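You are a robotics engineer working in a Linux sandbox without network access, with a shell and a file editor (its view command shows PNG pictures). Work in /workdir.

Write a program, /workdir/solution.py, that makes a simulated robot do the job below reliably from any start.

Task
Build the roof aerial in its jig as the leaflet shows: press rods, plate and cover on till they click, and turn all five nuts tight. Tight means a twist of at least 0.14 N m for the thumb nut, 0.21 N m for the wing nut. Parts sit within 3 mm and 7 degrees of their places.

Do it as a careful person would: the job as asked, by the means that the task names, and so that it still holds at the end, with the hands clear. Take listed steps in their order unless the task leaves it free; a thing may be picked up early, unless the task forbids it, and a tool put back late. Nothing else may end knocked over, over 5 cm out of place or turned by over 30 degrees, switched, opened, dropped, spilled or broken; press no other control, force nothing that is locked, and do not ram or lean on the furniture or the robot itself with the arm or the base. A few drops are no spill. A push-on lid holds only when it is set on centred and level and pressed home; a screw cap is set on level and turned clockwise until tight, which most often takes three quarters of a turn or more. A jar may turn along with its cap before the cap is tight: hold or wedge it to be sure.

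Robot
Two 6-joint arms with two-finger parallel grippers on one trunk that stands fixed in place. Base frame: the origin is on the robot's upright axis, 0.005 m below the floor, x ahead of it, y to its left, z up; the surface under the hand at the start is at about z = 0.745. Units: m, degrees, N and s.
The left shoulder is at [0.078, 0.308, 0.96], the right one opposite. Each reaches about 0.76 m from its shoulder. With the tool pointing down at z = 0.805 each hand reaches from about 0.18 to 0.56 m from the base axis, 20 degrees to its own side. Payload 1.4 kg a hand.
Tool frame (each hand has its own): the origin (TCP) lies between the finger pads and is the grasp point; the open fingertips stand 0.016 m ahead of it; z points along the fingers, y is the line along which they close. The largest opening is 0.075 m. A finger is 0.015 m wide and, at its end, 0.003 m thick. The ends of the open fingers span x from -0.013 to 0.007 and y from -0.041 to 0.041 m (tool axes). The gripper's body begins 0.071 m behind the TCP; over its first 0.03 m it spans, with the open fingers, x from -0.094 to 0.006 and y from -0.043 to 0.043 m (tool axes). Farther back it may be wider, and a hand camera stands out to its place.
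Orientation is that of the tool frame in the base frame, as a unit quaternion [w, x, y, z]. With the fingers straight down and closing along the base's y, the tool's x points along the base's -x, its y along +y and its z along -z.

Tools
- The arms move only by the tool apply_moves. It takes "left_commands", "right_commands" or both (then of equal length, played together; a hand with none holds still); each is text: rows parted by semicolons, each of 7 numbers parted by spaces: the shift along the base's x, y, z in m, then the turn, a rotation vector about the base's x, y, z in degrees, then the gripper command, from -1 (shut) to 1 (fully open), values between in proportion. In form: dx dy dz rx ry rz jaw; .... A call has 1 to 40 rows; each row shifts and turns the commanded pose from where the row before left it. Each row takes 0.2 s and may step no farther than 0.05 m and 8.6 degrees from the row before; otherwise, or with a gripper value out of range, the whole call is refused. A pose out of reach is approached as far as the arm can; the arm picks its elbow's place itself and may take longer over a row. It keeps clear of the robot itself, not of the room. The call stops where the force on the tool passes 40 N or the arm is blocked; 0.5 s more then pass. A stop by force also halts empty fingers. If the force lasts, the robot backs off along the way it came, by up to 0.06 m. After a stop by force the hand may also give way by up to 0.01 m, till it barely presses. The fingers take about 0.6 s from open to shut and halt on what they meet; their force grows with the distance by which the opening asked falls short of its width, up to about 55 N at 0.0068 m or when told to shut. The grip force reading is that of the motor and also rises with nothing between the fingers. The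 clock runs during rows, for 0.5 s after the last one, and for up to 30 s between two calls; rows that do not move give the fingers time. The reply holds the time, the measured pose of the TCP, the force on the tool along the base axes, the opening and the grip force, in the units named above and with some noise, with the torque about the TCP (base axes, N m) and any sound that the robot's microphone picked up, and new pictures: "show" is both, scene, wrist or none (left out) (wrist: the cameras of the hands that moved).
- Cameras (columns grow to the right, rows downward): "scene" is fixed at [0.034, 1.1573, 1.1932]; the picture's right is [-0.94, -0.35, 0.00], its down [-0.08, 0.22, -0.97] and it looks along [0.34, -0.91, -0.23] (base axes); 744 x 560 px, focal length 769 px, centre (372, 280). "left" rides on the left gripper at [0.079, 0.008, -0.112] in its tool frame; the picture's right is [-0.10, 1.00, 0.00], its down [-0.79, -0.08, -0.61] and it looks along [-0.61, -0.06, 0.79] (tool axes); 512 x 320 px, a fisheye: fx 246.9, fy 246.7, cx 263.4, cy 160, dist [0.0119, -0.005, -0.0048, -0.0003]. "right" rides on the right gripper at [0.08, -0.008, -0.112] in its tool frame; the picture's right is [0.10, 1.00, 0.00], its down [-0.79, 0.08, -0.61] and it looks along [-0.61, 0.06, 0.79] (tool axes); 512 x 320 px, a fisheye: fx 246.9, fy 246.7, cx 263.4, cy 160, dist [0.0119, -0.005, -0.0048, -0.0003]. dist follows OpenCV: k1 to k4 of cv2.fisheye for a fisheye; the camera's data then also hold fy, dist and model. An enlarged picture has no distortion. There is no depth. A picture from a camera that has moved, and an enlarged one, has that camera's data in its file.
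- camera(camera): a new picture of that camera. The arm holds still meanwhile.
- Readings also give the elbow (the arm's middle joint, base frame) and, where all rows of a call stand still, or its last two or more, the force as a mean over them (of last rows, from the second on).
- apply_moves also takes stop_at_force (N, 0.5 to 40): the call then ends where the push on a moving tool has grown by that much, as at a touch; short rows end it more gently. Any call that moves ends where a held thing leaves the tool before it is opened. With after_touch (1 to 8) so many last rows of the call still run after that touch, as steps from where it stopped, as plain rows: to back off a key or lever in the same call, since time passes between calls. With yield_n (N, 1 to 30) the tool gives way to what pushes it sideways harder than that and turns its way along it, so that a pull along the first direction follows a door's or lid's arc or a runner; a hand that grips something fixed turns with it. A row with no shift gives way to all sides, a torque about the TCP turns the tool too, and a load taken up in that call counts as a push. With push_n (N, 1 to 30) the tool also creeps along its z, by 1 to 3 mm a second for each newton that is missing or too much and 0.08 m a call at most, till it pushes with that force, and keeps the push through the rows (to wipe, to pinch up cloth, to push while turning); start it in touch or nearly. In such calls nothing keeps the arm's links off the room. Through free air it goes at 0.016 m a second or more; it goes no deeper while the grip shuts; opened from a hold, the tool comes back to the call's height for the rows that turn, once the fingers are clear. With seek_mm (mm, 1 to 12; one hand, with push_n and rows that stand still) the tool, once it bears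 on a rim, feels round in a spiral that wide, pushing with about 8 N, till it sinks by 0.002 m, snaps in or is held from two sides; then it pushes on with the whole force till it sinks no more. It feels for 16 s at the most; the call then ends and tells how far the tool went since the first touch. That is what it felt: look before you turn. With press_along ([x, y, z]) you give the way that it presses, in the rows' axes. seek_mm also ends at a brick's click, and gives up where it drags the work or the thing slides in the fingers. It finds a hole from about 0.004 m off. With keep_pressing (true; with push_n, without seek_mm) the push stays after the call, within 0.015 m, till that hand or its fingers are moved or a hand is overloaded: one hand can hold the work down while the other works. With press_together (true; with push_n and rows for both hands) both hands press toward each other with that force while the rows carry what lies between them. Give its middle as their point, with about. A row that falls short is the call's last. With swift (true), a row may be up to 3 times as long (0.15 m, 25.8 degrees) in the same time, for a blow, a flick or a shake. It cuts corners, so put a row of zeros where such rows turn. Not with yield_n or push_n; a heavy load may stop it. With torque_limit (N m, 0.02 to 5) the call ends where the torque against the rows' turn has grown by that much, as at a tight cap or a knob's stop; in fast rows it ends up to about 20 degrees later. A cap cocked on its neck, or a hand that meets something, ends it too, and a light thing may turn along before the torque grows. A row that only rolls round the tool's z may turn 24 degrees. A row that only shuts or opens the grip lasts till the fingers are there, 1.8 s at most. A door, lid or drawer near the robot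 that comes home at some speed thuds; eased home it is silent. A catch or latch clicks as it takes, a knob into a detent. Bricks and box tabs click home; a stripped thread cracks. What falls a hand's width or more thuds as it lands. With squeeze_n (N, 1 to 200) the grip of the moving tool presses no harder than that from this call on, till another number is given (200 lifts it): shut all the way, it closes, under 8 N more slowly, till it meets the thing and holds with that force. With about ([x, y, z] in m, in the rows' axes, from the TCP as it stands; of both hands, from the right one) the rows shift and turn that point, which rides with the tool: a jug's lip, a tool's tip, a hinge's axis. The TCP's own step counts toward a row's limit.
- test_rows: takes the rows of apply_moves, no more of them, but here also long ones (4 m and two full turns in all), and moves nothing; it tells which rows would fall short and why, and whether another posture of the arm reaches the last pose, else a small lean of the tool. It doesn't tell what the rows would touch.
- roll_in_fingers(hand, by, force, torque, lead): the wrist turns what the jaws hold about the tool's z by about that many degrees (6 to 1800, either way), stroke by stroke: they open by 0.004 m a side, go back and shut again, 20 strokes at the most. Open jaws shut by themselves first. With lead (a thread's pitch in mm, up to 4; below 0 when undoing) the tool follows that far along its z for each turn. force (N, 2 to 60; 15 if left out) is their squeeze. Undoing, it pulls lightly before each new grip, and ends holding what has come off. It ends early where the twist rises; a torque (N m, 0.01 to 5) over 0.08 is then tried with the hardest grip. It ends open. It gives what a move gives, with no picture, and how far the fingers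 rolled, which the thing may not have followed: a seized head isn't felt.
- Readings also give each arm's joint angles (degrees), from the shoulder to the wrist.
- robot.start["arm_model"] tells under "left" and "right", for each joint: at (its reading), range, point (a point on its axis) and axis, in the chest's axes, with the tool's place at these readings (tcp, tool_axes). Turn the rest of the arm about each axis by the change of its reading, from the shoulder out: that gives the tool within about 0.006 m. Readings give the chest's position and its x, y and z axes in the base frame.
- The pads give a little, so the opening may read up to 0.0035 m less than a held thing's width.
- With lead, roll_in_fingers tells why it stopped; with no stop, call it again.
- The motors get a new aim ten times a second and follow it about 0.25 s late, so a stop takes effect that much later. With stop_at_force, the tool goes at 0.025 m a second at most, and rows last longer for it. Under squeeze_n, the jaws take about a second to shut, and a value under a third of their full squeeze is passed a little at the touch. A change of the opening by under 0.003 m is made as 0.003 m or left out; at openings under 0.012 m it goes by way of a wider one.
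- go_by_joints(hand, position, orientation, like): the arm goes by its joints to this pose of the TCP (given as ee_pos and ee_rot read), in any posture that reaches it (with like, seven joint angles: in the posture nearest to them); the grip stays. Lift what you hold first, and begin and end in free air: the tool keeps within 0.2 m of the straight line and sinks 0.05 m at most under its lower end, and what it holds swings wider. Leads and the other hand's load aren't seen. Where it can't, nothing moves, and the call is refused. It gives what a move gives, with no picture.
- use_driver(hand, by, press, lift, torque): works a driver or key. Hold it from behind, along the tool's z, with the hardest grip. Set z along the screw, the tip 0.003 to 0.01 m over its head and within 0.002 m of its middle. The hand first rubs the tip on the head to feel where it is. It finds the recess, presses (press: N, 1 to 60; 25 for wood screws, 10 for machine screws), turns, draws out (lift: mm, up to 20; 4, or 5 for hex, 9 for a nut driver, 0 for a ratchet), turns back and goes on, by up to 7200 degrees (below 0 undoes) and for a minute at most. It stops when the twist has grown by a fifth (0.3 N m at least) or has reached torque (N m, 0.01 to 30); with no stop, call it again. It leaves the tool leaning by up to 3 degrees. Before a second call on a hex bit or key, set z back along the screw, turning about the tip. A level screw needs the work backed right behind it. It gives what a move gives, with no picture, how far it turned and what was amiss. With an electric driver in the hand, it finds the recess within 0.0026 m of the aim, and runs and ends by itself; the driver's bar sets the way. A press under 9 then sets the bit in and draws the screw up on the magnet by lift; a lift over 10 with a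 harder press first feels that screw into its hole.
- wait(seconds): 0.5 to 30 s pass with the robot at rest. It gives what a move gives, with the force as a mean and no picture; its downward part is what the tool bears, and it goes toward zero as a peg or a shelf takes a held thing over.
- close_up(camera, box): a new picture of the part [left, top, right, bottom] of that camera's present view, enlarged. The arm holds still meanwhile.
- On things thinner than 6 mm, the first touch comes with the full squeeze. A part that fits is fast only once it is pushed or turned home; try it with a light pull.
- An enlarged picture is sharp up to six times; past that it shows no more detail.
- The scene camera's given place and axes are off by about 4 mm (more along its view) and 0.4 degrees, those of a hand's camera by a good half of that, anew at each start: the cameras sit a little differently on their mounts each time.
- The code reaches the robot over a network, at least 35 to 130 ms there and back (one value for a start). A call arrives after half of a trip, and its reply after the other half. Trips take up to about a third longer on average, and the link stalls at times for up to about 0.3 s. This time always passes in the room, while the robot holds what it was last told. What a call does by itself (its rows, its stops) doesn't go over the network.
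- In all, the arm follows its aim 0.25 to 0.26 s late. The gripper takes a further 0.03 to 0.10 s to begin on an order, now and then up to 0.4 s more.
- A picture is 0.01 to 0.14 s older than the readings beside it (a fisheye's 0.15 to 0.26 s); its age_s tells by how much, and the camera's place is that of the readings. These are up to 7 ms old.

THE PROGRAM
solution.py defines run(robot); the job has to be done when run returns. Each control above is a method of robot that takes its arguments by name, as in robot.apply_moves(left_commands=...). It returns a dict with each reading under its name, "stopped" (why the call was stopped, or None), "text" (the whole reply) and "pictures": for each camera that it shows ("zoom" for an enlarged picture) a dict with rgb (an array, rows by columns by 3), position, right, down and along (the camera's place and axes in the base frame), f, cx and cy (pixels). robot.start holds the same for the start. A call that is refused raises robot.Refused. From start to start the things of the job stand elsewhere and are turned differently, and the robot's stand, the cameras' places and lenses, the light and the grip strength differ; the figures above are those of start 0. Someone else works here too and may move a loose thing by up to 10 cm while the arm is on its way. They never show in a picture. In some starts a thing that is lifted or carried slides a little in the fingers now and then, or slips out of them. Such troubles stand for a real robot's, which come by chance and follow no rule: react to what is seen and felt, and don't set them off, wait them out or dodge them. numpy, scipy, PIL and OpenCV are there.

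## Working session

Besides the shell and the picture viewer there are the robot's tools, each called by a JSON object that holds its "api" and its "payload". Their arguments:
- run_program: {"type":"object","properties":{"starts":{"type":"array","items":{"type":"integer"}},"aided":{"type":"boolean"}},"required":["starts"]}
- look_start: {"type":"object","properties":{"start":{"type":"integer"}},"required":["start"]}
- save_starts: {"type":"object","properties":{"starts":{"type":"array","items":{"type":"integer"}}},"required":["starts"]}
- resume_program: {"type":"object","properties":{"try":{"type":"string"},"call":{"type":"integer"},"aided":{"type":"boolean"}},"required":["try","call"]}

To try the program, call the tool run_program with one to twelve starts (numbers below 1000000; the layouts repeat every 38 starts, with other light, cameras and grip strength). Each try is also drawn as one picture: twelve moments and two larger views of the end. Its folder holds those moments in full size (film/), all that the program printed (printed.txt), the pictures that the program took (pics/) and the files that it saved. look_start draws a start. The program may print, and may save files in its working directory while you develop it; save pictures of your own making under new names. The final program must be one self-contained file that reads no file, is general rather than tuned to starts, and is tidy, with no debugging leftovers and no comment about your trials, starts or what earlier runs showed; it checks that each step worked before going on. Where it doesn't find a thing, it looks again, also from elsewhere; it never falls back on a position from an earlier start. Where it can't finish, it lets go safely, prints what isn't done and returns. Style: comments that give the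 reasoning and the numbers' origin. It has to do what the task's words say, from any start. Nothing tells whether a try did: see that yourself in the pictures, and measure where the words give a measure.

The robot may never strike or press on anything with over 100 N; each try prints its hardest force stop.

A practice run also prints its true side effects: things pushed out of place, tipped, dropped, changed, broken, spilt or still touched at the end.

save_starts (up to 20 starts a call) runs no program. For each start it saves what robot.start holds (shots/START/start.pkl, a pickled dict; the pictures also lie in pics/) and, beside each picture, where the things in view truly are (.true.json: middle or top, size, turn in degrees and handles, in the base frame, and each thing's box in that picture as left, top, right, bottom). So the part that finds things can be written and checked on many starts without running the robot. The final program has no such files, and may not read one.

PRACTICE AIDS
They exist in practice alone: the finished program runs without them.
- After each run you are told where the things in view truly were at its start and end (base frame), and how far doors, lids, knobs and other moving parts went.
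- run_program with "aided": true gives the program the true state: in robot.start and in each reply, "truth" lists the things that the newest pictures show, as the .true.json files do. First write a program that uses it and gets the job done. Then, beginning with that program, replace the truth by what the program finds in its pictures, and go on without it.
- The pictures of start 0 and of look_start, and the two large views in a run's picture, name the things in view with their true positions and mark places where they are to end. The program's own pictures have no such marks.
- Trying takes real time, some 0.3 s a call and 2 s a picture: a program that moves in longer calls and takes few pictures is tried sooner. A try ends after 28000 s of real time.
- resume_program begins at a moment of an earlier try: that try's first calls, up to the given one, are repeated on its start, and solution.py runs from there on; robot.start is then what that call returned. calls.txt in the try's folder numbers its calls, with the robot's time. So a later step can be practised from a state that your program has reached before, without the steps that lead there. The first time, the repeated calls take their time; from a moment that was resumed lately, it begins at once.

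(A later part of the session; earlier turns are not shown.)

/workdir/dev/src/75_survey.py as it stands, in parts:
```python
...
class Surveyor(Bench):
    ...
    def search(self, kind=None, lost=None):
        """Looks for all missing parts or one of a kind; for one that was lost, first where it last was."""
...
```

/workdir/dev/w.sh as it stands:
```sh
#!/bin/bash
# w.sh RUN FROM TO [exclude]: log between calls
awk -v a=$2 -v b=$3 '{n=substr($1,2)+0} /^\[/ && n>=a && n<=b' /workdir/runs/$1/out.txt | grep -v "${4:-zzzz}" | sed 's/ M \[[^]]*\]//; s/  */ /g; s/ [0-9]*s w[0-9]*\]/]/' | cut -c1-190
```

```bash
cd /workdir/dev && X="swing\|settle\|jig sc\|washer sc\|reflector sc"; ./w.sh 054_start76 1215 1317 "$X" | grep -v "blob" | cut -c1-125 | tail -42; echo; ./w.sh 054_start85 1046 1066 "$X" | cut -c1-125; echo;  ./w.sh 054_start87 1241 1300 "$X" | cut -c1-125
```

```text
[1260] twist 8 -0.01 [-0.4 0.1 0.1] [4.0, -0.2, 0.5] Mz 0.08 2.0
[1261] twist 8 0.16 [ 0. -0.2 -0.1] [4.3, -2.1, 2.0] Mz 0.12 2.2
[1262] twist 8 -0.21 [-0.1 0.1 -0.1] [5.8, -2.1, 0.2] Mz 0.15 2.4
[1263] twist 8 -0.06 [ 0.1 -0.2 -0.2] [3.6, -3.2, 0.8] Mz 0.06 2.7
[1264] twist 8 -0.12 [-0. -0.1 0.1] [4.5, -1.8, 0.0] Mz 0.1 2.7
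[1265] twist 8 0.15 [-0.3 -0.1 -0.1] [3.6, -2.7, 1.6] Mz 0.08 2.7
[1266] twist 8 -0.23 [-0.1 -0.1 0. ] [4.5, -2.6, 2.5] Mz 0.12 3.1
[1267] twist 8 -0.09 [ 0. -0.1 0. ] [6.1, -1.6, 1.7] Mz 0.08 3.2
[1269] stroke right -190 40 32.6 40.0
[1272] fit 621 r jig sc 0.61 len 141 d [-1.3 -0.8 -1.5] [-0. 0.1 -0. ] sur 3.6
[1272] fit 622 r washer sc 0.75 len 68 d [-0.6 0.2 -0.5] [-0. 0.1 0. ] sur 2.29
[1272] fit 623 r reflector sc 0.65 len 191 d [ 0.6 1. -0.7] [ 0.2 0.4 -0. ] sur 3.1
[1272] fit 624 r wing nut sc 0.28 len 151 d [ 1.3 0.7 -0.1] [-0.1 -0. 1.9] sur None
[1273] fit 625 r jig sc 0.7 len 138 d [1.3 0.6 2.2] [-0.2 -0. 0.1] sur 6.01
[1273] fit 626 r washer sc 0.76 len 72 d [0.3 0.7 1.1] [-0.1 0. -0. ] sur 3.66
[1273] fit 627 r reflector sc 0.68 len 189 d [0.4 0.6 0.1] [-0. -0. 0.1] sur 2.64
[1273] fit 628 r wing nut sc 0.29 len 144 d [2.3 0.7 0.2] [ -0.8 0.6 -22.4] sur None
[1273] aim left [ -0.1 -143. 62.7] 1.69 [-46. 54.6 42.8 45.6 -17.1 7.6] 0.08
[1277] fit 629 l jig sc 0.69 len 164 d [ 0.6 0.5 -0.9] [0.1 0.1 0.1] sur 1.0
[1277] fit 630 l washer sc 0.71 len 73 d [ 0.1 0.3 -0.4] [-0. -0. 0.] sur 1.31
[1277] fit 631 l reflector sc 0.74 len 404 d [ 0.4 0.2 -0.3] [-0.7 -0.1 -0.1] sur 2.56
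[1277] fit 632 l wing nut sc 0.38 len 106 d [-0.8 -0.2 0.3] [-0.6 0.2 -1.2] sur None
[1277] aim right [ -0.1 -143. 62.7] 0.09 [ -8.1 37.5 74. 70.5 4.4 -87.9] 0.0
[1281] fit 633 r jig sc 0.76 len 142 d [1.4 0.7 0.1] [ 0. -0. -0.] sur 2.53
[1281] fit 634 r washer sc 0.72 len 86 d [ 0.2 0.9 -0. ] [-0.1 -0. 0. ] sur 2.39
[1281] fit 635 r reflector sc 0.74 len 265 d [ 0.5 -0.1 0. ] [0.3 0.2 0.1] sur 2.41
[1281] fit 636 r wing nut sc 0.32 len 159 d [ 4.6 0.5 -0.8] [-0. 0.2 1. ] sur None
[1281] aim left [ -0.1 -143. 62.7] 2.62 [-54. 53.1 43.6 45.9 -0.6 4.1] 0.17
[1285] fit 637 l jig sc 0.7 len 155 d [ 0.9 1.5 -0.7] [0.1 0.1 0.2] sur 1.33
[1285] fit 638 l washer sc 0.74 len 80 d [ 0.2 0.4 -0.3] [-0. 0. 0.] sur 1.52
[1285] fit 639 l reflector sc 0.73 len 431 d [-0. 0.4 0.1] [-0.5 -0.1 -0. ] sur 1.9
[1285] fit 640 l wing nut sc 0.34 len 99 d [ 1.3 5.2 -4.7] [ 0.2 -0.2 12.5] sur None
[1285] aim right [ -0.1 -143. 62.7] -0.07 [ 5.1 17.8 85.1 63.8 -2.7 -10.9] 0.0
[1289] fit 641 r jig sc 0.79 len 125 d [0.6 0.5 0.2] [-0. -0. 0.1] sur 1.25
[1289] fit 642 r washer sc 0.66 len 86 d [0.1 0.7 0.1] [ 0. -0. 0.] sur 2.19
[1289] fit 643 r reflector sc 0.73 len 442 d [0.4 0. 0.1] [0.1 0.3 0.2] sur 1.85
[1289] fit 644 r wing nut sc 0.35 len 174 d [-0.6 1. 1.4] [ -0.9 -1.1 -13.7] sur None
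[1289] MISHAP it isn't on the aerial 
[1289] aim right [ -0.1 -142.9 8. ] 3.17 [ -9.1 9.9 123.6 20.2 18.3 0.8] 0.58
[1291] fit 645 r jig sc 0.72 len 374 d [-0.3 1.1 -0.2] [ 0. -0. 0.] sur 1.86
[1293] fit 646 r saddle sc 0.76 len 263 d [-0.5 -0.3 0.3] [0.1 0. 0.1] sur 0.96
[1317] Traceback (most recent call last):

[1047] fit 507 r jig sc 0.78 len 121 d [-0.1 0.5 -0.2] [0. 0.1 0. ] sur 0.71
[1047] fit 508 r washer sc 0.79 len 80 d [0.1 0.3 0.1] [-0. -0. -0.] sur 0.77
[1047] fit 509 r reflector sc 0.75 len 244 d [-0. 0.2 -0. ] [-0.2 -0.1 0.2] sur 1.23
[1047] fit 510 r wing nut sc 0.77 len 175 d [ 0.3 -0.1 0.1] [ 0. 0.1 -0.1] sur 1.36
[1047] nut [ 0.4 -0.9 1.8 -0.6 0.5 -153.3]
[1048] down [ 1.3 -0.7 -0.6] [1.8, 1.1, 0.2]
[1050] twist 80.0 79.49 [-1.7 0.3 -1.4] [1.9, 1.8, 2.1] Mz 0.04 31.7
[1052] stroke right -60 100 13.4 40.0
[1054] fit 511 r jig sc 0.76 len 115 d [-0.1 0.2 -0. ] [0. 0.1 0. ] sur 0.3
[1054] fit 512 r washer sc 0.78 len 86 d [0.1 0.2 0.2] [ 0. 0. -0.] sur 0.83
[1054] fit 513 r reflector sc 0.72 len 267 d [0.4 0.1 0. ] [-0.1 0.3 0.1] sur 1.47
[1054] fit 514 r wing nut sc 0.73 len 180 d [ 0.5 -0.5 0.3] [-0. -0.1 -0.5] sur 1.57
[1054] nut [ 0.4 -0.9 1.6 0.7 0. 126.8]
[1055] down [-0.4 -0.3 -1.3] [2.5, -0.1, -0.8]
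[1056] !! apply_moves ['stopped in row 1 (right hand): the force on the tool passed its limit at 40 N (the readings are from 
[1058] MISHAP the fingers missed the nut 
[1058] stroke right -60 100 13.4 40.0
[1061] fit 515 r jig sc 0.76 len 121 d [-0.4 0. 0.1] [-0. 0. -0.1] sur 0.79
[1061] fit 516 r washer sc 0.79 len 86 d [0. 0.2 0.1] [-0. -0. -0.] sur 0.55
[1061] fit 517 r reflector sc 0.73 len 268 d [0.1 0.4 0.2] [-0.3 0.3 -0.3] sur 2.47
[1061] fit 518 r wing nut sc 0.73 len 185 d [ 0.8 -1.6 0.4] [ 0. 0.1 -3.1] sur 1.79
[1061] nut [ 0. -0.2 1.2 0.1 -0. 123.8]
[1062] down [-0.4 0.2 0.3] [-1.2, -0.5, -0.3]
[1064] twist 100.0 99.84 [-1.8 -0.9 -1.2] [-0.8, -0.6, 4.5] Mz 0.08 12.4
[1066] stroke right -150 80 32.6 40.0

[1242] fit 582 r jig sc 0.76 len 122 d [-0. -0.4 0.7] [-0. -0. -0.] sur 1.57
[1242] fit 583 r washer sc 0.79 len 72 d [-0.1 0.4 0. ] [-0. -0.1 0. ] sur 1.17
[1242] fit 584 r reflector sc 0.7 len 352 d [ 0.1 -0.6 -0.6] [ 0.3 -0.2 0.2] sur 2.76
[1242] fit 585 r wing nut sc 0.73 len 188 d [-0. -0.3 0.3] [-0. 0. 0.3] sur 1.68
[1242] nut [ 0.3 -0.7 0.7 0.4 -0.4 173. ]
[1243] down [ 0.2 -0.3 -1.6] [0.8, 0.4, -0.4]
[1245] twist 80.0 80.0 [ 0.5 -0.7 -0.2] [2.7, 0.9, 2.3] Mz 0.1 12.8
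[1247] stroke right -80 80 13.4 40.0
[1249] fit 586 r jig sc 0.76 len 125 d [-0.2 -0.5 -0.2] [0.1 0. 0. ] sur 1.14
[1249] fit 587 r washer sc 0.77 len 85 d [-0.4 0.1 0.3] [0. 0.1 0. ] sur 1.53
[1249] fit 588 r reflector sc 0.76 len 229 d [ 0.3 0. -0.1] [-0.1 -0.1 0.2] sur 2.45
[1249] fit 589 r wing nut sc 0.67 len 173 d [ 0.6 -2. 0.2] [-0.1 0. -0.2] sur 2.26
[1249] nut [ 0.3 -0.7 -0.3 0.5 0. 92.6]
[1250] down [ 0.4 -0.1 -0.2] [-0.3, 0.6, -0.3]
[1251] !! apply_moves ['stopped in row 1 (right hand): the force on the tool passed its limit at 44 N (the readings are from 
[1253] MISHAP the fingers missed the nut 
[1253] stroke right -80 80 13.4 40.0
[1256] fit 590 r jig sc 0.7 len 130 d [-0.4 -1. 0.1] [ 0.1 -0.2 -0.2] sur 1.93
[1256] fit 591 r washer sc 0.77 len 85 d [-0. -0.1 -0.1] [0.1 0.1 0. ] sur 0.6
[1256] fit 592 r reflector sc 0.74 len 247 d [0.2 0.2 0. ] [-0.1 0. 0.2] sur 1.7
[1256] fit 593 r wing nut sc 0.7 len 178 d [ 0.8 -2.9 1.2] [-0. 0.1 7.8] sur 3.63
[1256] nut [ -0.2 -0.3 -0.4 0.1 -0. 100.1]
[1257] down [0.7 0.1 0.3] [0.4, -0.4, 1.0]
[1259] !! apply_moves ['stopped in row 5 (right hand): the torque grew by the amount asked; the commanded pose is now the mea
[1259] twist 80.0 74.0 [ 0.1 -1.2 -0.9] [-0.4, 0.2, -0.3] Mz -0.0 12.2
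[1261] stroke right -340 70 32.6 40.0
[1264] fit 594 r jig sc 0.69 len 122 d [-0.3 -1.3 0.2] [ 0.1 -0.1 -0.1] sur 2.03
[1264] fit 595 r washer sc 0.78 len 76 d [ 0.2 0.1 -0.2] [0. 0.1 0.1] sur 1.1
[1264] fit 596 r reflector sc 0.76 len 232 d [0. 0. 0.] [-0.2 0. 0.3] sur 1.31
[1264] fit 597 r wing nut sc 0.73 len 139 d [ 0.1 -0.8 0.3] [0.2 0.2 0.5] sur 1.74
[1264] nut [-0.2 -0.5 -0.6 0.3 0.1 26.5]
[1265] down [-0.3 0. -0.6] [1.3, -0.4, 0.0]
[1267] !! apply_moves ['stopped in row 2 (right hand): the torque grew by the amount asked; the commanded pose is now the mea
[1267] twist 70.0 3.77 [ 0.2 0.3 -0.1] [-0.9, -0.6, -0.1] Mz -0.19 31.4
[1268] twist 8 6.86 [-0. 1. 0.] [2.8, -0.1, 0.4] Mz 0.27 31.4
[1269] twist 8 7.57 [-0.1 2.1 -0.1] [2.6, -1.2, 2.1] Mz -0.03 30.4
[1270] twist 8 9.04 [-1.6 -8. 1.5] [1.3, -3.4, 4.5] Mz 0.01 2.2
[1271] twist 8 7.61 [-0.3 -0.4 -0.4] [1.1, -0.9, 3.2] Mz 0.09 1.9
[1272] twist 8 7.56 [-0.3 -0. -0.3] [1.8, -1.3, 0.8] Mz 0.07 1.9
[1273] twist 8 7.59 [-0.5 -0.5 0.1] [2.8, 0.1, 1.3] Mz 0.12 1.9
[1274] twist 8 7.55 [-0.5 0.1 -0.2] [0.5, -0.3, 0.6] Mz 0.14 1.9
[1275] twist 8 7.68 [-0.1 -0.3 -0.1] [2.3, 0.5, 2.7] Mz 0.06 1.9
[1276] twist 8 7.57 [-0.2 -0.1 -0.4] [1.5, -1.2, 3.0] Mz 0.21 1.9
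[1277] twist 8 7.1 [-0.3 -0.3 0.2] [3.1, -0.7, 1.5] Mz 0.25 1.9
[1279] stroke right -70 90 13.4 40.0
[1282] fit 598 r jig sc 0.69 len 130 d [-0.9 1. -0.2] [-0.1 0.2 0. ] sur 1.89
[1282] fit 599 r washer sc 0.73 len 86 d [0.6 0.9 0.4] [-0.2 0.1 -0.1] sur 3.28
[1282] fit 600 r reflector sc 0.75 len 250 d [-0.1 0.5 -0.1] [-0.2 0. 0.5] sur 2.46
[1282] fit 601 r wing nut sc 0.32 len 148 d [ 0. -0.2 0.2] [0.1 0. 1.1] sur None
[1283] fit 602 r jig sc 0.67 len 134 d [-0.9 -0.1 -0.4] [-0.1 0.1 -0. ] sur 2.63
[1283] fit 603 r washer sc 0.74 len 86 d [0.1 0.3 0.1] [-0.1 0.1 -0. ] sur 1.53
[1283] fit 604 r reflector sc 0.74 len 258 d [-0.1 0.3 0. ] [-0.2 -0. 0.4] sur 2.18
[1283] fit 605 r wing nut sc 0.32 len 148 d [ 0.2 -0.7 0.5] [0.9 0.6 0.5] sur None
[1283] aim left [ -0.5 -142.6 62.8] 0.86 [-41.7 51. 46. 73.4 -11.1 88.6] 0.0
[1287] fit 606 l jig sc 0.68 len 133 d [ 1.9 -3.2 0.3] [-0.3 -0.1 0.1] sur 2.7
[1287] fit 607 l washer sc 0.68 len 85 d [0.7 1.3 0.2] [-0. -0. 0.] sur 4.0
[1287] fit 608 l reflector sc 0.73 len 273 d [ 0.4 -0. -0.2] [0.6 0.3 0.2] sur 3.16
[1287] fit 609 l wing nut sc 0.23 len 187 d [ 2.1 -0.7 1.3] [1.3 0.1 6.6] sur None
[1287] aim right [ -0.5 -142.6 62.8] 0.1 [ 11.9 22.3 96.8 65.2 4.5 -99.5] 0.0
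[1291] fit 610 r jig sc 0.77 len 144 d [ 0.7 -0.2 0.2] [-0. -0.1 -0.1] sur 1.56
[1291] fit 611 r washer sc 0.67 len 83 d [ 0.7 1.4 -0.2] [-0.1 -0. 0. ] sur 4.44
[1291] fit 612 r reflector sc 0.71 len 227 d [ 0.2 -0.1 -0.3] [-0.5 0.1 0.3] sur 2.98
[1291] fit 613 r wing nut sc 0.29 len 178 d [-2.2 -3.5 0. ] [ 0.3 0.4 -2.2] sur None
[1291] aim left [ -0.5 -142.6 62.8] 0.47 [-56.4 31.9 71. 55.7 10.7 54.1] 0.0
[1295] fit 614 l jig sc 0.7 len 152 d [ 0.6 0.3 -0. ] [-0. -0. 0.1] sur 1.03
[1295] fit 615 l washer sc 0.71 len 69 d [0.6 1.4 0.2] [-0.1 0. 0. ] sur 4.23
[1295] fit 616 l reflector sc 0.71 len 417 d [ 0.4 0.7 -0.2] [-0. -0.1 -0.3] sur 3.71
[1295] fit 617 l wing nut sc 0.34 len 157 d [-0.2 0.2 0.7] [-0.3 -1. -7. ] sur None
[1295] aim right [ -0.4 -142.6 62.8] -0.03 [ 29.3 12.2 91.6 68.8 -8. -26.1] 0.0
[1299] fit 618 r jig sc 0.77 len 132 d [ 1.2 -0.5 0.3] [-0.1 -0. 0.1] sur 2.04
[1299] fit 619 r washer sc 0.72 len 72 d [0.8 1.1 0.4] [0. 0. 0.] sur 3.83
[1299] fit 620 r reflector sc 0.78 len 428 d [0.2 0.6 0.1] [0.1 0.1 0.6] sur 3.44
[1299] fit 621 r wing nut sc 0.34 len 176 d [-0.6 -0.2 1. ] [-0.4 -0.9 13.7] sur None
[1299] MISHAP it isn't on the aerial 
[1299] aim right [ -0.4 -142.6 8. ] 4.01 [ 14.6 3.3 128.3 27.4 11.7 -4.6] 0.75
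```

```bash
cd /workdir/dev && cat > t80.py <<'E'
import glob,re,sys,collections
for f in sorted(sum((glob.glob('/workdir/runs/%s*/out.txt'%r) for r in sys.argv[2:]),[])):
    seq=[]; n=0
    def flush():
        global seq
        if len(seq)>1 and sys.argv[1] in k[1]: print(f.split('/')[3][9:],k[0],'n%d'%n,'h',h,st,' '.join(seq[:9]))
        seq=[]
    for l in open(f):
        m=re.search(r'STEP (\d+) (.*)',l)
        if m: flush(); k=(int(m[1]),m[2].strip()); n=0
        m=re.search(r'stroke (\w)\w* (\S+) (\S+) (\S+) (\S+)',l)
        if m: flush(); st='w%.0f/%.0f'%(float(m[4]),float(m[5])); n+=1; g=None
        m=re.search(r' nut \[(.*?)\]',l)
        if m: h=m[1].split()[2]
        m=re.search(r'twist (\S+) (\S+) .* Mz (\S+) (\S+)',l)
        if m:
            gap=float(m[4]); seq.append('%.0f:%.0f'%(float(m[2]),100*float(m[3]))+('(g%.0f)'%gap if g is None or abs(gap-g)>0.9 else '')); g=gap if '(' in seq[-1] else g
    flush()
E
python t80.py wing 054; sed -n 1,175p src/55_kinds.py | grep -n "twist" 
```

```text
53 15 n36 h 0.5 w33/40 12:-29(g32) 6:45 6:47
53 18 n13 h 0.4 w33/10 9:-14(g32) 5:31 5:44 4:42
53 19 n12 h 0.1 w33/0 166:-26(g32) 4:53
76 15 n36 h -0.6 w33/5 50:-11(g31) 7:10(g2) 7:13 7:5 7:7 7:11 0:7 0:14 -0:8
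77 15 n37 h 0.5 w33/5 47:-21(g32) 4:31 4:51 4:43
77 18 n13 h 0.6 w13/10 9:-25(g12) 5:24 5:36 5:35 5:31 6:18 5:41 4:49
77 19 n12 h 0.3 w33/5 170:-23(g32) 5:31 4:47 0:39
78 15 n34 h 0.4 w33/5 18:-25(g32) 4:34 4:30 4:40 4:44
78 18 n12 h 1. w13/10 171:-3(g12) 6:20 6:29 6:29 3:31 1:15 -0:25 0:19 0:16
78 18 n13 h 0.3 w13/10 5:-7(g13) 7:25 6:20 5:41 5:45
78 19 n12 h 0.2 w33/0 170:-28(g32) 4:34 4:43 4:43
79 15 n25 h 0.8 w33/40 3:-13(g32) 6:32 6:43 6:44
79 18 n12 h 0.4 w33/10 145:-10(g32) 6:30 5:40 5:41
79 19 n13 h 0.2 w33/5 5:-16(g32) 5:33 4:38 4:49
80 15 n37 h 0.3 w33/5 28:-9(g32) 5:31 4:48 4:41
80 18 n13 h 0.7 w13/10 36:-13(g12) 5:26 5:38 5:32 5:27 6:27 5:45 4:48
80 19 n10 h 0.1 w33/0 132:-28(g32) 5:34 4:40 4:39
84 15 n35 h 0.8 w33/0 29:-11(g32) 5:33 5:42 4:50
84 18 n12 h 0.1 w33/10 157:-9(g32) 5:37 5:34 5:43 4:45
84 19 n12 h 0.5 w33/0 161:-16(g32) 5:37 4:53
85 15 n26 h 0.6 w33/40 3:-15(g32) 6:48 6:37 6:54
85 18 n12 h 0.3 w33/10 163:-18(g32) 4:33 4:36 4:54
85 19 n12 h 1.5 w33/0 171:-19(g32) 5:29 4:39 1:29 0:37 0:25 0:18 0:16 -0:16
85 19 n13 h 0.2 w33/0 3:-15(g32) 4:52
87 15 n32 h -0.6 w33/40 4:-19(g31) 7:27 8:-3(g30) 9:1(g2) 8:9 8:7 8:12 8:14 8:6
88 15 n25 h 1. w33/40 3:-9(g31) 6:41 6:54
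88 18 n12 h 0.6 w33/10 148:-4(g31) 6:37 5:45 5:51
88 19 n13 h 0.3 w33/0 5:-9(g31) 5:39 4:44
89 15 n31 h -0.3 w13/5 31:-20(g12) 5:27 5:27 6:27 5:27 5:36 4:46 0:23 -0:23
89 15 n32 h 0.2 w33/15 55:-9(g2) 6:37 5:54
89 18 n12 h 0.2 w33/10 142:-19(g32) 5:37 4:41 4:46
89 19 n12 h 1.9 w33/0 172:-10(g32) 5:18 3:46 0:25 0:22 0:18 0:10 0:7 0:2
89 19 n13 h 0.2 w33/0 1:-9(g31) 4:50 3:59
56:    def __init__(self, name, shape, colour, order, grips, found=(), rests=(), leans=(), propped=False, twists=()):
66:        self.twists = list(itertools.chain(*twists))
149:             twists=[map(by_corner, pinches((0, 0, 12), X, (0,), 22.4, pitches=pitches))]),
163:             twists=[pinches((0, 0, 14), X, (3,), 32.6, pitches=pitches),
```

```bash
cd /workdir/dev && sed -n 1,60p src/55_kinds.py; sed -n 140,175p src/55_kinds.py; grep -n "def wing_nut_shape" -A10 src/25_parts.py;  grep -n "def washer_shape" -A3 src/25_parts.py; grep -n "def thumb" -A6 src/25_parts.py; grep -n "def reflector" -A10 src/25_parts.py; grep -n "def strap" -A9 src/25_parts.py
```

```text
# ----------------------------------------------------------------------------
# The kinds of part: how each can lie, and how it can be gripped
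# ----------------------------------------------------------------------------

# The parts' colours, as their chroma less the mat's.
RED, YELLOW, BLUE, GREY = (-1.25, -0.05), (-0.5, -0.7), (-0.12, 0.45), None


def has_colour(tint, colour):
    return (unit(tint) @ unit(np.array(colour)) > 0.9) & (norm(tint, axis=-1) > 0.55 * norm(colour))


def leans_to(tint, colour):
    """Whether a tint lies off grey towards this colour more than any other; glare doesn't change that."""
    along = (tint + TEAL) @ unit(np.array([colour, RED, YELLOW, BLUE, (0, 0)]) + TEAL).T
    return along[..., 0] >= along.max(-1).clip(0.15) - 1e-6


# T is the tool's pose in the part's axes. fits: it may seat the part. squirms: closing may turn the part.
Grip = namedtuple("Grip", "T width cost fits squirms", defaults=[False, False])


def pinches(centre, across, depths, width, rolls=(0,), pitches=range(-180, 180, 10), cost=0.0, fits=35,
            sideways=(0,)):
    """Grips that close along across, the fingertips some depth beyond centre.

    They are pitched about the closing line, rolled out of it and shifted sideways. Those
    within fits degrees of upright may also put the part in its place.
    """
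    centre, across = np.array(centre, float), unit(np.array(across, float))
    side = unit(np.cross(Z, across)) if abs(across[2]) < 0.999 else Y
    for s, depth, roll, pitch, x in itertools.product(SIDES, depths, rolls, pitches, sideways):
        T = shift(*centre) @ rotation_of([s * side, s * across, np.cross(side, across)])
        T = T @ turn(Y * pitch) @ turn(X * roll) @ shift(x, 0, depth - FINGERTIP)
        awkward = cost + abs(roll) / 30 + 0.3 * depths.index(depth)
        yield Grip(T, width, awkward, angle(T[:3, 2], -Z) < fits)


def from_below(centre, across, width):
    """Slanting grips for turning over a part that lies upside down."""
    return pinches(centre, across, (2,), width, pitches=[s * a for s in SIDES for a in range(130, 155, 5)], cost=0.8)


def by_corner(grip):
    """The grip shifted so that a leaning blade bears near its lowest corner."""
    return grip._replace(T=grip.T @ shift(np.clip(15 * grip.T[2, 0], -5, 3.5)))


class Kind:
    """order is its symmetry about z. At the start it lies upright, or in one of the turns of found.

    It may be put down upright or in the turns of rests. Put down with one of the
    leans, either way, it rocks upright.
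    """

    def __init__(self, name, shape, colour, order, grips, found=(), rests=(), leans=(), propped=False, twists=()):
        self.name, self.shape, self.colour, self.order, self.propped = name, shape, colour, order, propped
        self.is_rod, self.is_round = name.endswith("rod"), name.endswith(("nut", "washer"))
        self.postures = [self.grounded(turn(r)) for r in [0 * Z, *found]]
        self.rests = [self.grounded(turn(r)) for r in [0 * Z, *rests]]
             leans=[Y * 55], propped=True),
        Kind("balun", balun_shape(), GREY, 2,
             [pinches((0, 0, 9), X, (3.2,), 16), pinches((0, 0, 9), Y, (3.2, 2), 11.4),
              *(from_below((0, y, 1.5), X, 24) for y in (-22, 22))],
             leans=[Y * 50, X * 75], propped=True),
        Kind("thumb nut", thumb_nut_shape(), YELLOW, 360,
             [pinches((0, 0, 11.5), level(a), (3,), 22.4) for a in range(0, 180, 30)]
             + [from_below((0, 0, 8.5), level(a), 22.4) for a in range(0, 180, 30)],
             rests=[level(a) * 100 for a in range(0, 360, 30)], leans=[level(a) * 25 for a in range(0, 180, 30)],
             twists=[map(by_corner, pinches((0, 0, 12), X, (0,), 22.4, pitches=pitches))]),
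        Kind("cover", cover_shape(), GREY, 2, [pinches((0, 0, 20), X, (8,), 50, rolls[:5])],
             rests=[X * 90, X * -90], leans=[X * 35]),
        Kind("reflector", reflector_shape(), GREY, 1,
             [pinches((-22.3, 0, 95), X, (10,), 12), pinches((4, 0, 13.4), Y, (4,), 27.8)], propped=True),
        Kind("washer", washer_shape(), GREY, 360,
             [pinches((0, 0, 2), level(a), (depth,), 23.2, cost=cost)
              for a in range(0, 180, 30) for depth, cost in ((3, 0), (1.2, 1))], propped=True),
        Kind("wing nut", wing_nut_shape(), GREY, 2,
             [pinches((0, 0, 14), X, (4, 2), 32.6), pinches((0, 0, 6), Y, (3.5,), 13.4),
              pinches((0, 0, 11), X, (3,), 32.6, cost=0.8, fits=0, sideways=(-3.5, 2.5)),
              *(pinches((0, 6.7 * s, 4.6), Z, (4,), 9.3, pitches=np.arange(-20, 21, 10) + a, cost=0.2)
                for s in SIDES for a in (-90, 90))],
             found=[X * 88, X * 118], rests=[X * 88, X * -88], leans=[X * 25, X * 35],
             twists=[pinches((0, 0, 14), X, (3,), 32.6, pitches=pitches),
                     pinches((0, 0, 7), Y, (3,), 13.4, pitches=pitches, cost=0.3)]),
        Kind("saddle", saddle_shape(), GREY, 2,
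             [pinches((x, 0, 8), Y, (5, 2), 24, rolls) for x in (-16, 16)]
             + [from_below((x, 0, 5), Y, 24) for x in (-36, 36)],
             rests=[X * 90, X * -90], leans=[X * 45, Y * 70]),
        Kind("strap", strap_shape(), YELLOW, 2,
             [pinches((x, 0, z), Y, (7, 5), 24, rolls) for x, z in ((0, 12), (-18, 2), (18, 2))],
             rests=[X * 90, X * -90], leans=[X * 45, Y * 70], propped=True),
    ]
    return {kind.name: kind for kind in kinds}


124:def wing_nut_shape():
125-    wing = [(5, 0.7), (16.3, 9.3), (16.3, 19), (11, 19), (5, 8.3)]
126-    solids = [Solid([(x * s, y, z) for x, z in wing for y in (-1.5, 1.5)]) for s in SIDES]
127-    return Shape(solids + [tube((0, 0, 0), (0, 0, 9.3), 6.7)],
128-                 [hole((0, 0, 9.3), 3.1, weight=1), hole((0, 0, 0), 3.1, axis=-Z, weight=1)], spacing=1)
129-
130-
131-def mirrored_profile(points):
132-    return [Solid([(x * s, y, z) for x, z in points for y in (-12, 12)]) for s in SIDES]
133-
134-
120:def washer_shape():
121-    return Shape([tube((0, 0, 0), (0, 0, 4), 11.6)], [hole((0, 0, 4), 3.3)], spacing=1)
122-
123-
104:def thumb_nut_shape():
105-    return Shape([tube((0, 0, 7), (0, 0, 16), 11.2, bevel=0.7), tube((0, 0, 0), (0, 0, 7), 7.4)],
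106-                 [hole((0, 0, 16), 2.5)], spacing=1)
107-
108-
109-def cover_shape():
110-    return Shape([box(25, 46, (0, 30), bevel=0.7)])
113:def reflector_shape():
114-    solids = [box((-34.3, 35.8), 13.9, (11.5, 15.3)), box((-28.3, -16.3), 8.5, (15.3, 111.5), bevel=0.7)]
115-    solids += [box((-34.3, -4.1), (9.3 * s, 13.9 * s), (0, 11.5), weight=0.3) for s in SIDES]
116-    solids += [tube((-22.4, -135, z), (-22.4, 135, z), 2.5, weight=0.3) for z in (36.4, 70.5, 104.6)]
117-    return Shape(solids, [hole((22.2, 0, 15.3), 3.6)])
118-
119-
120-def washer_shape():
121-    return Shape([tube((0, 0, 0), (0, 0, 4), 11.6)], [hole((0, 0, 4), 3.3)], spacing=1)
122-
123-
140:def strap_shape():
141-    return Shape(mirrored_profile([(0, 14.5), (0, 17.5), (15.2, 3), (15.2, 0)])
142-                 + mirrored_profile([(15.2, 0), (15.2, 3), (46, 3), (46, 0)]),
143-                 [hole((34 * s, 0, 3), 3.5) for s in SIDES])
144-
145-
```

```bash
cd /workdir/dev && python t80.py thumb 054; X="swing\|settle\|jig sc\|plate sc\|balun sc"; ./w.sh 054_start77 588 600 "$X" | cut -c1-125;  ./w.sh 054_start77 697 775 "$X\|stroke" | cut -c1-125 | grep -v "nut sc"
```

```text
53 10 n19 h 0.2 w22/40 35:-26(g20) 6:23 6:38
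53 11 n15 h 0.1 w22/30 90:-30(g20) 5:36 4:48
76 10 n10 h 0.2 w22/5 96:-21(g20) 4:30 4:46
76 11 n10 h 0.1 w22/0 80:-14(g20) 6:23 6:16 6:15 5:20 5:25 5:29 4:37
77 10 n11 h 0.3 w22/10 189:-14(g20) 6:24 7:13 7:18 6:21 6:34 3:34
77 11 n6 h 2.8 w22/0 35:3(g0) 8:6 8:6 9:2 8:3 8:7 8:2 8:-5 8:4
77 11 n10 h 1.5 w22/0 30:-0(g0) 8:2 8:4 8:4 8:1 8:4 8:2 8:-0 8:-2
77 11 n14 h 0.1 w22/0 72:-17(g20) 6:21 6:11 6:25 6:32 5:41
78 10 n10 h 0.5 w22/10 179:-10(g20) 6:21 7:15 6:23 6:31(g20) 6:30
78 11 n10 h 0.1 w22/0 115:-26(g20) 5:34 5:38
79 10 n10 h 0.1 w22/5 7:-17(g20) 5:34 5:36
79 11 n10 h 0.1 w22/0 103:-6(g20) 6:33 5:36
80 10 n9 h 0.1 w22/15 157:-10(g20) 6:31 5:34
80 11 n10 h 0.2 w22/5 8:-10(g20) 6:22 6:19 6:21 6:38
83 10 n10 h 0.1 w22/0 94:-8(g20) 6:23 5:27 5:40
84 10 n15 h 0. w22/30 97:-30(g20) 5:35 4:47
84 11 n10 h 0.2 w22/5 200:-20(g20) 6:13 5:24 5:27 5:38
85 10 n12 h 0.2 w22/10 94:-20(g20) 4:44
85 11 n10 h 0.7 w22/5 203:-10(g20) 6:30 6:31
87 10 n10 h 0.1 w22/0 110:-18(g20) 5:19 5:29 5:29
87 11 n10 h 0.2 w22/0 135:-20(g20) 3:39
88 10 n10 h 0.1 w22/0 104:-19(g20) 5:23 4:37
88 11 n10 h 0.3 w22/0 106:-33(g20) 4:30 4:45
89 10 n10 h 0. w22/0 102:-21(g20) 4:34 4:34
89 11 n9 h 0.8 w22/0 226:-13(g20) 6:24 6:12 3:20 0:17 0:12 0:16 -0:9 -0:11
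89 11 n10 h 0.1 w22/0 4:-5(g20) 6:36 5:37
[588] twist 220.0 219.61 [-1.3 0.9 0.1] [3.1, 0.6, 0.1] Mz 0.04 19.6
[590] stroke right -320 220 22.4 10.0
[592] fit 270 r jig sc 0.7 len 63 d [0.4 0.2 0.7] [0.1 0. 0.2] sur 1.91
[592] fit 271 r plate sc 0.78 len 377 d [0.3 0.1 0.6] [-0. -0. 0.3] sur 1.4
[592] fit 272 r balun sc 0.78 len 168 d [-0.1 -0.4 0.3] [0.2 0.1 0.4] sur 2.04
[592] fit 273 r thumb nut sc 0.75 len 150 d [ 0.3 -0.2 0.4] [ 0.1 -0. 1.2] sur 0.82
[592] nut [ 0.6 -0.3 2.4 0.2 0.1 11.6]
[593] down [-0.6 0.8 0.2] [-1.0, -1.2, 0.3]
[596] MISHAP the fingers missed the nut 
[596] stroke right -320 220 22.4 10.0
[598] fit 274 r jig sc 0.74 len 60 d [-0.1 -1. 0.1] [-0.1 0. -0.1] sur 1.67
[598] fit 275 r plate sc 0.79 len 374 d [-0.1 0.2 -0.5] [-0.3 -0. -0.3] sur 1.73
[598] fit 276 r balun sc 0.78 len 178 d [0.8 0.4 0.1] [ 0.2 0.3 -0.2] sur 4.16
[598] fit 277 r thumb nut sc 0.74 len 150 d [ 0.6 -1. 0.6] [0.1 0. 0.2] sur 1.39
[598] nut [ 0. -0.3 1.9 0.1 0. 11.7]
[599] down [-2.1 -0.9 -1.1] [-3.6, -0.9, -1.4]
[698] twist 230.0 229.81 [ 0.7 0.9 -0.7] [1.9, 0.8, 2.9] Mz 0.05 20.0
[702] fit 332 r jig sc 0.72 len 97 d [-1.2 -0.9 0.4] [0. 0. 0.1] sur 2.98
[702] fit 333 r plate sc 0.8 len 321 d [-0.3 0. -0.5] [-0.2 0.3 0.2] sur 1.77
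[702] fit 334 r balun sc 0.74 len 180 d [-0. 0.2 0.1] [0.3 0.2 0.1] sur 1.88
[702] nut [ 0.4 -0.2 2.8 0. 0.1 -42.6]
[703] down [-0.4 -0.4 0.5] [0.0, 0.1, -0.3]
[705] !! apply_moves ['stopped in row 3 (right hand): the held thing left the tool; the commanded pose is now the measured on
[705] twist 230.0 35.42 [ 1.4 -0.9 0.6] [-0.2, 0.9, 1.1] Mz 0.03 0.0
[706] twist 8 8.37 [-2.7 1.5 -0.5] [-1.2, 0.5, 3.4] Mz 0.06 0.0
[707] twist 8 8.37 [ 0.2 0.3 -0.2] [0.5, -0.7, 0.7] Mz 0.06 0.0
[708] twist 8 8.51 [ 0.1 -0.4 -0.1] [-3.9, -1.7, 1.4] Mz 0.02 0.0
[709] twist 8 8.21 [ 0.6 -0.2 -0.1] [-3.0, -1.9, 1.8] Mz 0.03 0.0
[710] twist 8 8.12 [ 0.3 -0.2 -0.2] [-3.3, -2.2, 1.6] Mz 0.07 0.0
[711] twist 8 8.3 [ 1.2 -0.1 0.5] [0.8, 1.7, 2.6] Mz 0.02 0.0
[712] twist 8 8.21 [ 0.5 -0.7 0.3] [-1.7, -1.6, 0.7] Mz -0.05 0.0
[713] twist 8 8.42 [ 0.4 -0.4 -0.7] [-3.7, -0.8, 2.1] Mz 0.04 0.0
[714] twist 8 8.31 [ 0.2 -0.4 0.1] [-1.1, -0.2, 2.4] Mz 0.05 0.0
[715] twist 8 8.45 [ 0.9 -0.5 -0.2] [-2.2, -1.8, 2.7] Mz 0.03 0.0
[716] twist 8 8.4 [ 0.8 -0.4 1. ] [4.7, 3.2, 3.0] Mz 0.04 0.0
[717] twist 8 8.32 [ 0.9 -0.4 -0.1] [4.0, 3.2, 2.2] Mz 0.07 0.0
[718] twist 8 8.49 [ 1. -1. -0.] [3.3, 2.0, 3.5] Mz 0.07 0.0
[719] twist 8 8.25 [ 0.3 -0.9 0. ] [0.4, 0.2, 1.9] Mz 0.01 0.0
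[720] twist 8 8.51 [ 1.4 -0.9 -0.1] [0.2, 1.1, 2.6] Mz 0.01 0.0
[725] fit 336 r jig sc 0.68 len 91 d [ 0.6 1.3 -0.1] [ 0.1 -0. 0.2] sur 3.04
[725] fit 337 r plate sc 0.8 len 305 d [-0.1 0.4 0.3] [0.2 0.1 0.4] sur 2.56
[725] fit 338 r balun sc 0.74 len 178 d [0.1 0.2 0.2] [0.3 0.2 0.2] sur 2.27
[725] nut [ 0.5 -0.3 2.8 0. -0. 156.1]
[726] down [-2.5 -0.4 -0.4] [-1.0, -1.9, -0.2]
[728] twist 230.0 229.83 [-0.6 -0.1 0.3] [4.2, 2.2, 1.3] Mz 0.09 19.8
[732] fit 340 r jig sc 0.76 len 91 d [0.1 0.1 0.2] [0. 0. 0.] sur 0.75
[732] fit 341 r plate sc 0.8 len 307 d [ 0. 0.3 -0. ] [ 0. 0.1 -0. ] sur 1.17
[732] fit 342 r balun sc 0.75 len 180 d [0.1 0.2 0.1] [ 0.3 0.2 -0. ] sur 2.04
[732] nut [ 0.5 -0.3 2.5 0. 0. -74.5]
[733] down [1. 0.9 0.8] [1.5, 1.0, 0.3]
[736] MISHAP the fingers missed the nut 
[738] fit 344 r jig sc 0.69 len 88 d [-0.4 -1.7 0.1] [-0. 0. -0.1] sur 4.22
[738] fit 345 r plate sc 0.79 len 298 d [-0.2 -0.4 -1.4] [-0.3 0.2 -0.2] sur 3.7
[738] fit 346 r balun sc 0.75 len 178 d [-0.1 0.1 -0.2] [ 0.2 0.2 -0.3] sur 1.51
[738] nut [ 0.2 -0.1 1.8 -0. 0. -74.6]
[739] down [-1. -0.3 0.5] [2.3, 1.8, -0.5]
[741] twist 230.0 230.39 [ 1.6 -0.4 -0.6] [2.9, 1.4, 2.0] Mz 0.03 20.5
[745] fit 348 r jig sc 0.69 len 93 d [ 0.1 0.4 -0. ] [0. 0. 0.1] sur 1.94
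[745] fit 349 r plate sc 0.8 len 314 d [-0.2 0.2 0. ] [0. 0.1 0.5] sur 2.38
[745] fit 350 r balun sc 0.75 len 180 d [-0. 0.2 0.1] [0.3 0.2 0.3] sur 2.01
[745] nut [ 0.2 -0.1 1.5 0. 0. 55.1]
[746] down [-0.6 0.4 0.9] [1.0, 0.6, -0.7]
[748] !! apply_moves ['stopped in row 2 (right hand): the held thing left the tool; the commanded pose is now the measured on
[748] twist 230.0 29.56 [-0. -1.6 0.4] [-0.1, 0.0, 1.3] Mz -0.0 0.0
[749] twist 8 7.79 [-0.7 0.5 -0.2] [-2.3, 0.0, 2.3] Mz 0.02 0.0
[750] twist 8 8.5 [ 0.9 0. -0.1] [-2.6, -1.9, 1.6] Mz 0.04 0.0
[751] twist 8 8.11 [ 1.2 -0.2 0.3] [-2.2, -1.7, 1.6] Mz 0.04 0.0
[752] twist 8 8.18 [ 0.8 -0.1 0. ] [-2.2, -2.4, 1.7] Mz 0.01 0.0
[753] twist 8 8.31 [ 0.5 -0.3 0. ] [-3.6, -1.2, 1.2] Mz 0.04 0.0
[754] twist 8 8.37 [ 1.5 -0.2 -0.2] [-3.2, -1.7, 1.1] Mz 0.02 0.0
[755] twist 8 8.34 [ 1.1 -0.4 0. ] [-4.7, -2.3, 1.7] Mz -0.0 0.0
[756] twist 8 8.26 [ 1.5 -0.4 0.2] [-2.4, -1.4, 1.1] Mz -0.02 0.0
[757] twist 8 8.22 [ 0.7 -0.2 0.1] [-2.7, -1.8, 1.0] Mz 0.04 0.0
[758] twist 8 8.38 [ 0.8 -0.5 -0.1] [-2.8, -0.8, 0.8] Mz -0.02 0.0
[759] twist 8 8.31 [ 1.3 -0.2 0.7] [3.7, 3.4, 2.3] Mz 0.02 0.0
[760] twist 8 8.39 [ 1.9 -0.4 0.2] [4.1, 3.6, 1.6] Mz 0.07 0.0
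[761] twist 8 8.21 [ 1.5 -0.7 -0.2] [2.6, 1.1, 1.4] Mz 0.1 0.0
[762] twist 8 8.37 [ 1.4 -0.3 -0.1] [-0.7, 1.1, 2.2] Mz 0.05 0.0
[763] twist 8 8.49 [ 1.4 -0.5 0.7] [5.7, 3.2, 1.3] Mz 0.07 0.0
[768] fit 352 r jig sc 0.74 len 91 d [ 0.4 -0.2 0.1] [ 0. -0. 0.1] sur 1.17
[768] fit 353 r plate sc 0.8 len 309 d [0.1 0.2 0.1] [0.1 0.1 0.1] sur 0.95
[768] fit 354 r balun sc 0.75 len 180 d [0.1 0.1 0.1] [0.3 0.2 0. ] sur 1.85
[768] nut [ 0.3 -0.1 1.5 -0. 0. -98.9]
[769] down [-0.4 0.9 1.2] [-2.3, -2.2, -0.3]
[772] MISHAP the fingers missed the nut 
[774] fit 356 r jig sc 0.72 len 96 d [-0.1 -0.9 0.1] [-0. 0. -0.1] sur 2.26
[774] fit 357 r plate sc 0.81 len 307 d [-0. -0.1 -0.7] [-0.1 0.2 -0.3] sur 2.03
[774] fit 358 r balun sc 0.75 len 180 d [-0. 0.1 -0.1] [ 0.3 0.2 -0.2] sur 1.68
[774] nut [ 0.2 -0. 1.3 -0. 0. -99.1]
[775] down [-1.7 -0.8 -0.6] [-2.3, -1.9, -0.5]
```

```bash
cd /workdir/dev && grep -n "part thumb\|plan thumb\|push\|STEP [6-9]\|STEP 1\|made sure" ../runs/054_start83/out.txt | sed 's/  */ /g' | cut -c1-170 | head -32; ./w.sh 054_start83 632 660 "swing\|settle\|jig sc" | cut -c1-150 | head -30
```

```text
81:[77 109s w443] part thumb nut (array([35.5, 60.4, 8. ]), 'z0 -0.0 tilt 0 yaw 89')
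82:[77 109s w443] part thumb nut (array([83.3, 49.5, 8. ]), 'z0 -0.0 tilt 0 yaw 90')
144:[127 203s w631] STEP 1 short rod
244:[214 307s w794] plan thumb nut NONE [35.7 60.3 0. -0.1 -0.2 -1. ]
245:[214 307s w796] plan thumb nut 2.48 left via [35.7 60.3 0. ] -> [125. 332. 0.] up 0 0 w 22.4 tip [0. 0. 8.5] lean 0 0
258:[228 330s w819] plan thumb nut 1.03 left final [124. 332.3 0. ] -> [-21.4 -4.1 65. ] up 0 0 w 22.4 tip [0. 0. 8.5] lean 0 0
259:[228 330s w819] plan thumb nut 1.11 left final [83.9 48.9 0. ] -> [-21.4 -4.1 65. ] up 0 0 w 22.4 tip [0. 0. 8.5] lean 0 0
406:[367 520s w1104] STEP 6 long rod
474:[441 624s w1234] STEP 7 plate
513:[481 670s w1296] STEP 8 dipole
556:[516 733s w1380] STEP 9 balun
586:[536 761s w1414] STEP 10 thumb nut
587:[536 761s w1414] plan thumb nut 1.05 left final [123.7 332.5 0. ] -> [20.6 -4.1 65. ] up 0 0 w 22.4 tip [0. 0. 8.5] lean 0 0
588:[536 761s w1414] plan thumb nut 1.13 left final [84. 48.9 0. ] -> [20.6 -4.1 65. ] up 0 0 w 22.4 tip [0. 0. 8.5] lean 0 0
734:[633 917s w1879] STEP 11 thumb nut
735:[633 917s w1880] plan thumb nut 1.11 left final [84. 48.9 0. ] -> [-21.4 -4.1 65. ] up 0 0 w 22.4 tip [0. 0. 8.5] lean 0 0
802:[667 1125s w2218] made sure thumb nut True [('thumb nut', 0.75), ('washer', 0.48), ('wing nut', 0.42)]
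803:[667 1125s w2289] plan thumb nut NONE [14.4 22.6 0. 0.1 0.2 -0.7]
808:[670 1158s w2381] plan thumb nut NONE [14.6 22.4 0.2 -0. 0.1 -1.3]
810:[670 1158s w2467] plan thumb nut NONE [14.6 22.4 0.2 -0. 0.1 -1.3]
815:[673 1190s w2568] plan thumb nut NONE [14.6 22.5 0.2 0. 0.2 -1.4]
817:[673 1190s w2665] plan thumb nut NONE [14.6 22.5 0.2 0. 0.2 -1.4]
822:[676 1222s w2757] plan thumb nut NONE [14.6 22.3 0.2 0.1 0.2 -1.3]
824:[676 1222s w2842] plan thumb nut NONE [14.6 22.3 0.2 0.1 0.2 -1.3]
829:[679 1254s w2931] plan thumb nut NONE [14.5 22.4 0.3 0.1 0.3 -1.3]
831:[679 1254s w3014] plan thumb nut NONE [14.5 22.4 0.3 0.1 0.3 -1.3]
836:[682 1287s w3109] plan thumb nut NONE [14.7 22.4 0.3 0.1 0.2 -1.2]
838:[682 1287s w3198] plan thumb nut NONE [14.7 22.4 0.3 0.1 0.2 -1.2]
843:[685 1319s w3295] plan thumb nut NONE [14.7 22.5 0.3 0.1 0.2 -0.6]
845:[685 1319s w3382] plan thumb nut NONE [14.7 22.5 0.3 0.1 0.2 -0.6]
850:[688 1351s w3478] plan thumb nut NONE [14.6 22.4 0.3 0.1 0.2 -0.5]
852:[688 1351s w3604] plan thumb nut NONE [14.6 22.4 0.3 0.1 0.2 -0.5]
[633] fit 297 l jig sc 0.74 len 49 d [ 0.1 -0.3 0.2] [ 0. -0. -0.] sur 0.87
[633] fit 298 l plate sc 0.82 len 308 d [ 0.2 -0.5 -0.7] [ 0.2 0.1 -0.2] sur 1.88
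[633] fit 299 l balun sc 0.76 len 189 d [ 0. -0.2 0.5] [-0.6 0. 0. ] sur 2.64
[633] fit 300 l thumb nut sc 0.74 len 134 d [-0.1 0.5 0. ] [ 0. -0. 0.7] sur 1.17
[633] tight [ 0.4 -0.2 -0. 0.1 0.1 -20.6]
[633] DONE thumb nut [0.5 0. 0.1]
[633] STEP 11 thumb nut
[633] plan thumb nut 1.11 left final [84. 48.9 0. ] -> [-21.4 -4.1 65. ] up 0 0 w 22.4 tip [0. 0. 8.5] lean 0 0
[636] fit 301 l thumb nut sc 0.27 len 81 d [ 0.5 -4.2 -0. ] [-0.1 0. 2.3] sur None
[636] blob 302 [84. 49.] 0 None [('thumb nut', 0.01, 79, 4, 0)]
[636] blob 303 [84. 49.] 1 None [('thumb nut', -0.02, 83, 4, 0)]
[636] blob 304 [84. 49.] 2 None [('thumb nut', 0.16, 174, 36, 0)]
[636] fit 305 l thumb nut sc 0.27 len 81 d [ 0.5 -4.2 -0. ] [-0.1 0. 2.3] sur None
[636] MISHAP it has moved 
[636] aim left [84. 48.9 8. ] 0.01 [-22.9 33.8 77.3 66. 4.9 78.8] 0.0
[640] fit 306 l jig sc 0.69 len 95 d [0.2 0.3 0.3] [0. 0. 0.] sur 1.15
[642] fit 307 l cover sc 0.83 len 362 d [-0.7 -0.8 0.7] [ 0. -0.1 -0.3] sur 1.89
[643] blob 308 [46. 18.] 0 None [('thumb nut', 0.0, 33, 0, 0)]
[643] blob 309 [46. 18.] 1 None [('thumb nut', -0.03, 35, 0, 0)]
[643] blob 310 [46. 18.] 2 None [('thumb nut', 0.56, 90, 98, 0)]
[644] blob 311 [45. 50.] 0 None [('thumb nut', 0.0, 69, 0, 0)]
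[644] blob 312 [45. 50.] 1 None [('thumb nut', -0.03, 79, 0, 1)]
[644] blob 313 [45. 50.] 2 None [('thumb nut', 0.4, 94, 98, 0)]
[645] blob 314 [64. 50.] 0 None [('thumb nut', 0.0, 77, 0, 0)]
[645] blob 315 [64. 50.] 1 None [('thumb nut', -0.03, 77, 0, 0)]
[645] blob 316 [64. 50.] 2 None [('thumb nut', 0.25, 107, 49, 5)]
[646] blob 317 [64. 88.] 0 None [('thumb nut', 0.01, 76, 2, 0)]
[646] blob 318 [64. 88.] 1 None [('thumb nut', -0.01, 78, 5, 3)]
[646] blob 319 [64. 88.] 2 None [('thumb nut', 0.59, 107, 100, 0)]
[647] blob 320 [83. -1.] 0 None [('thumb nut', 0.01, 91, 2, 0)]
```

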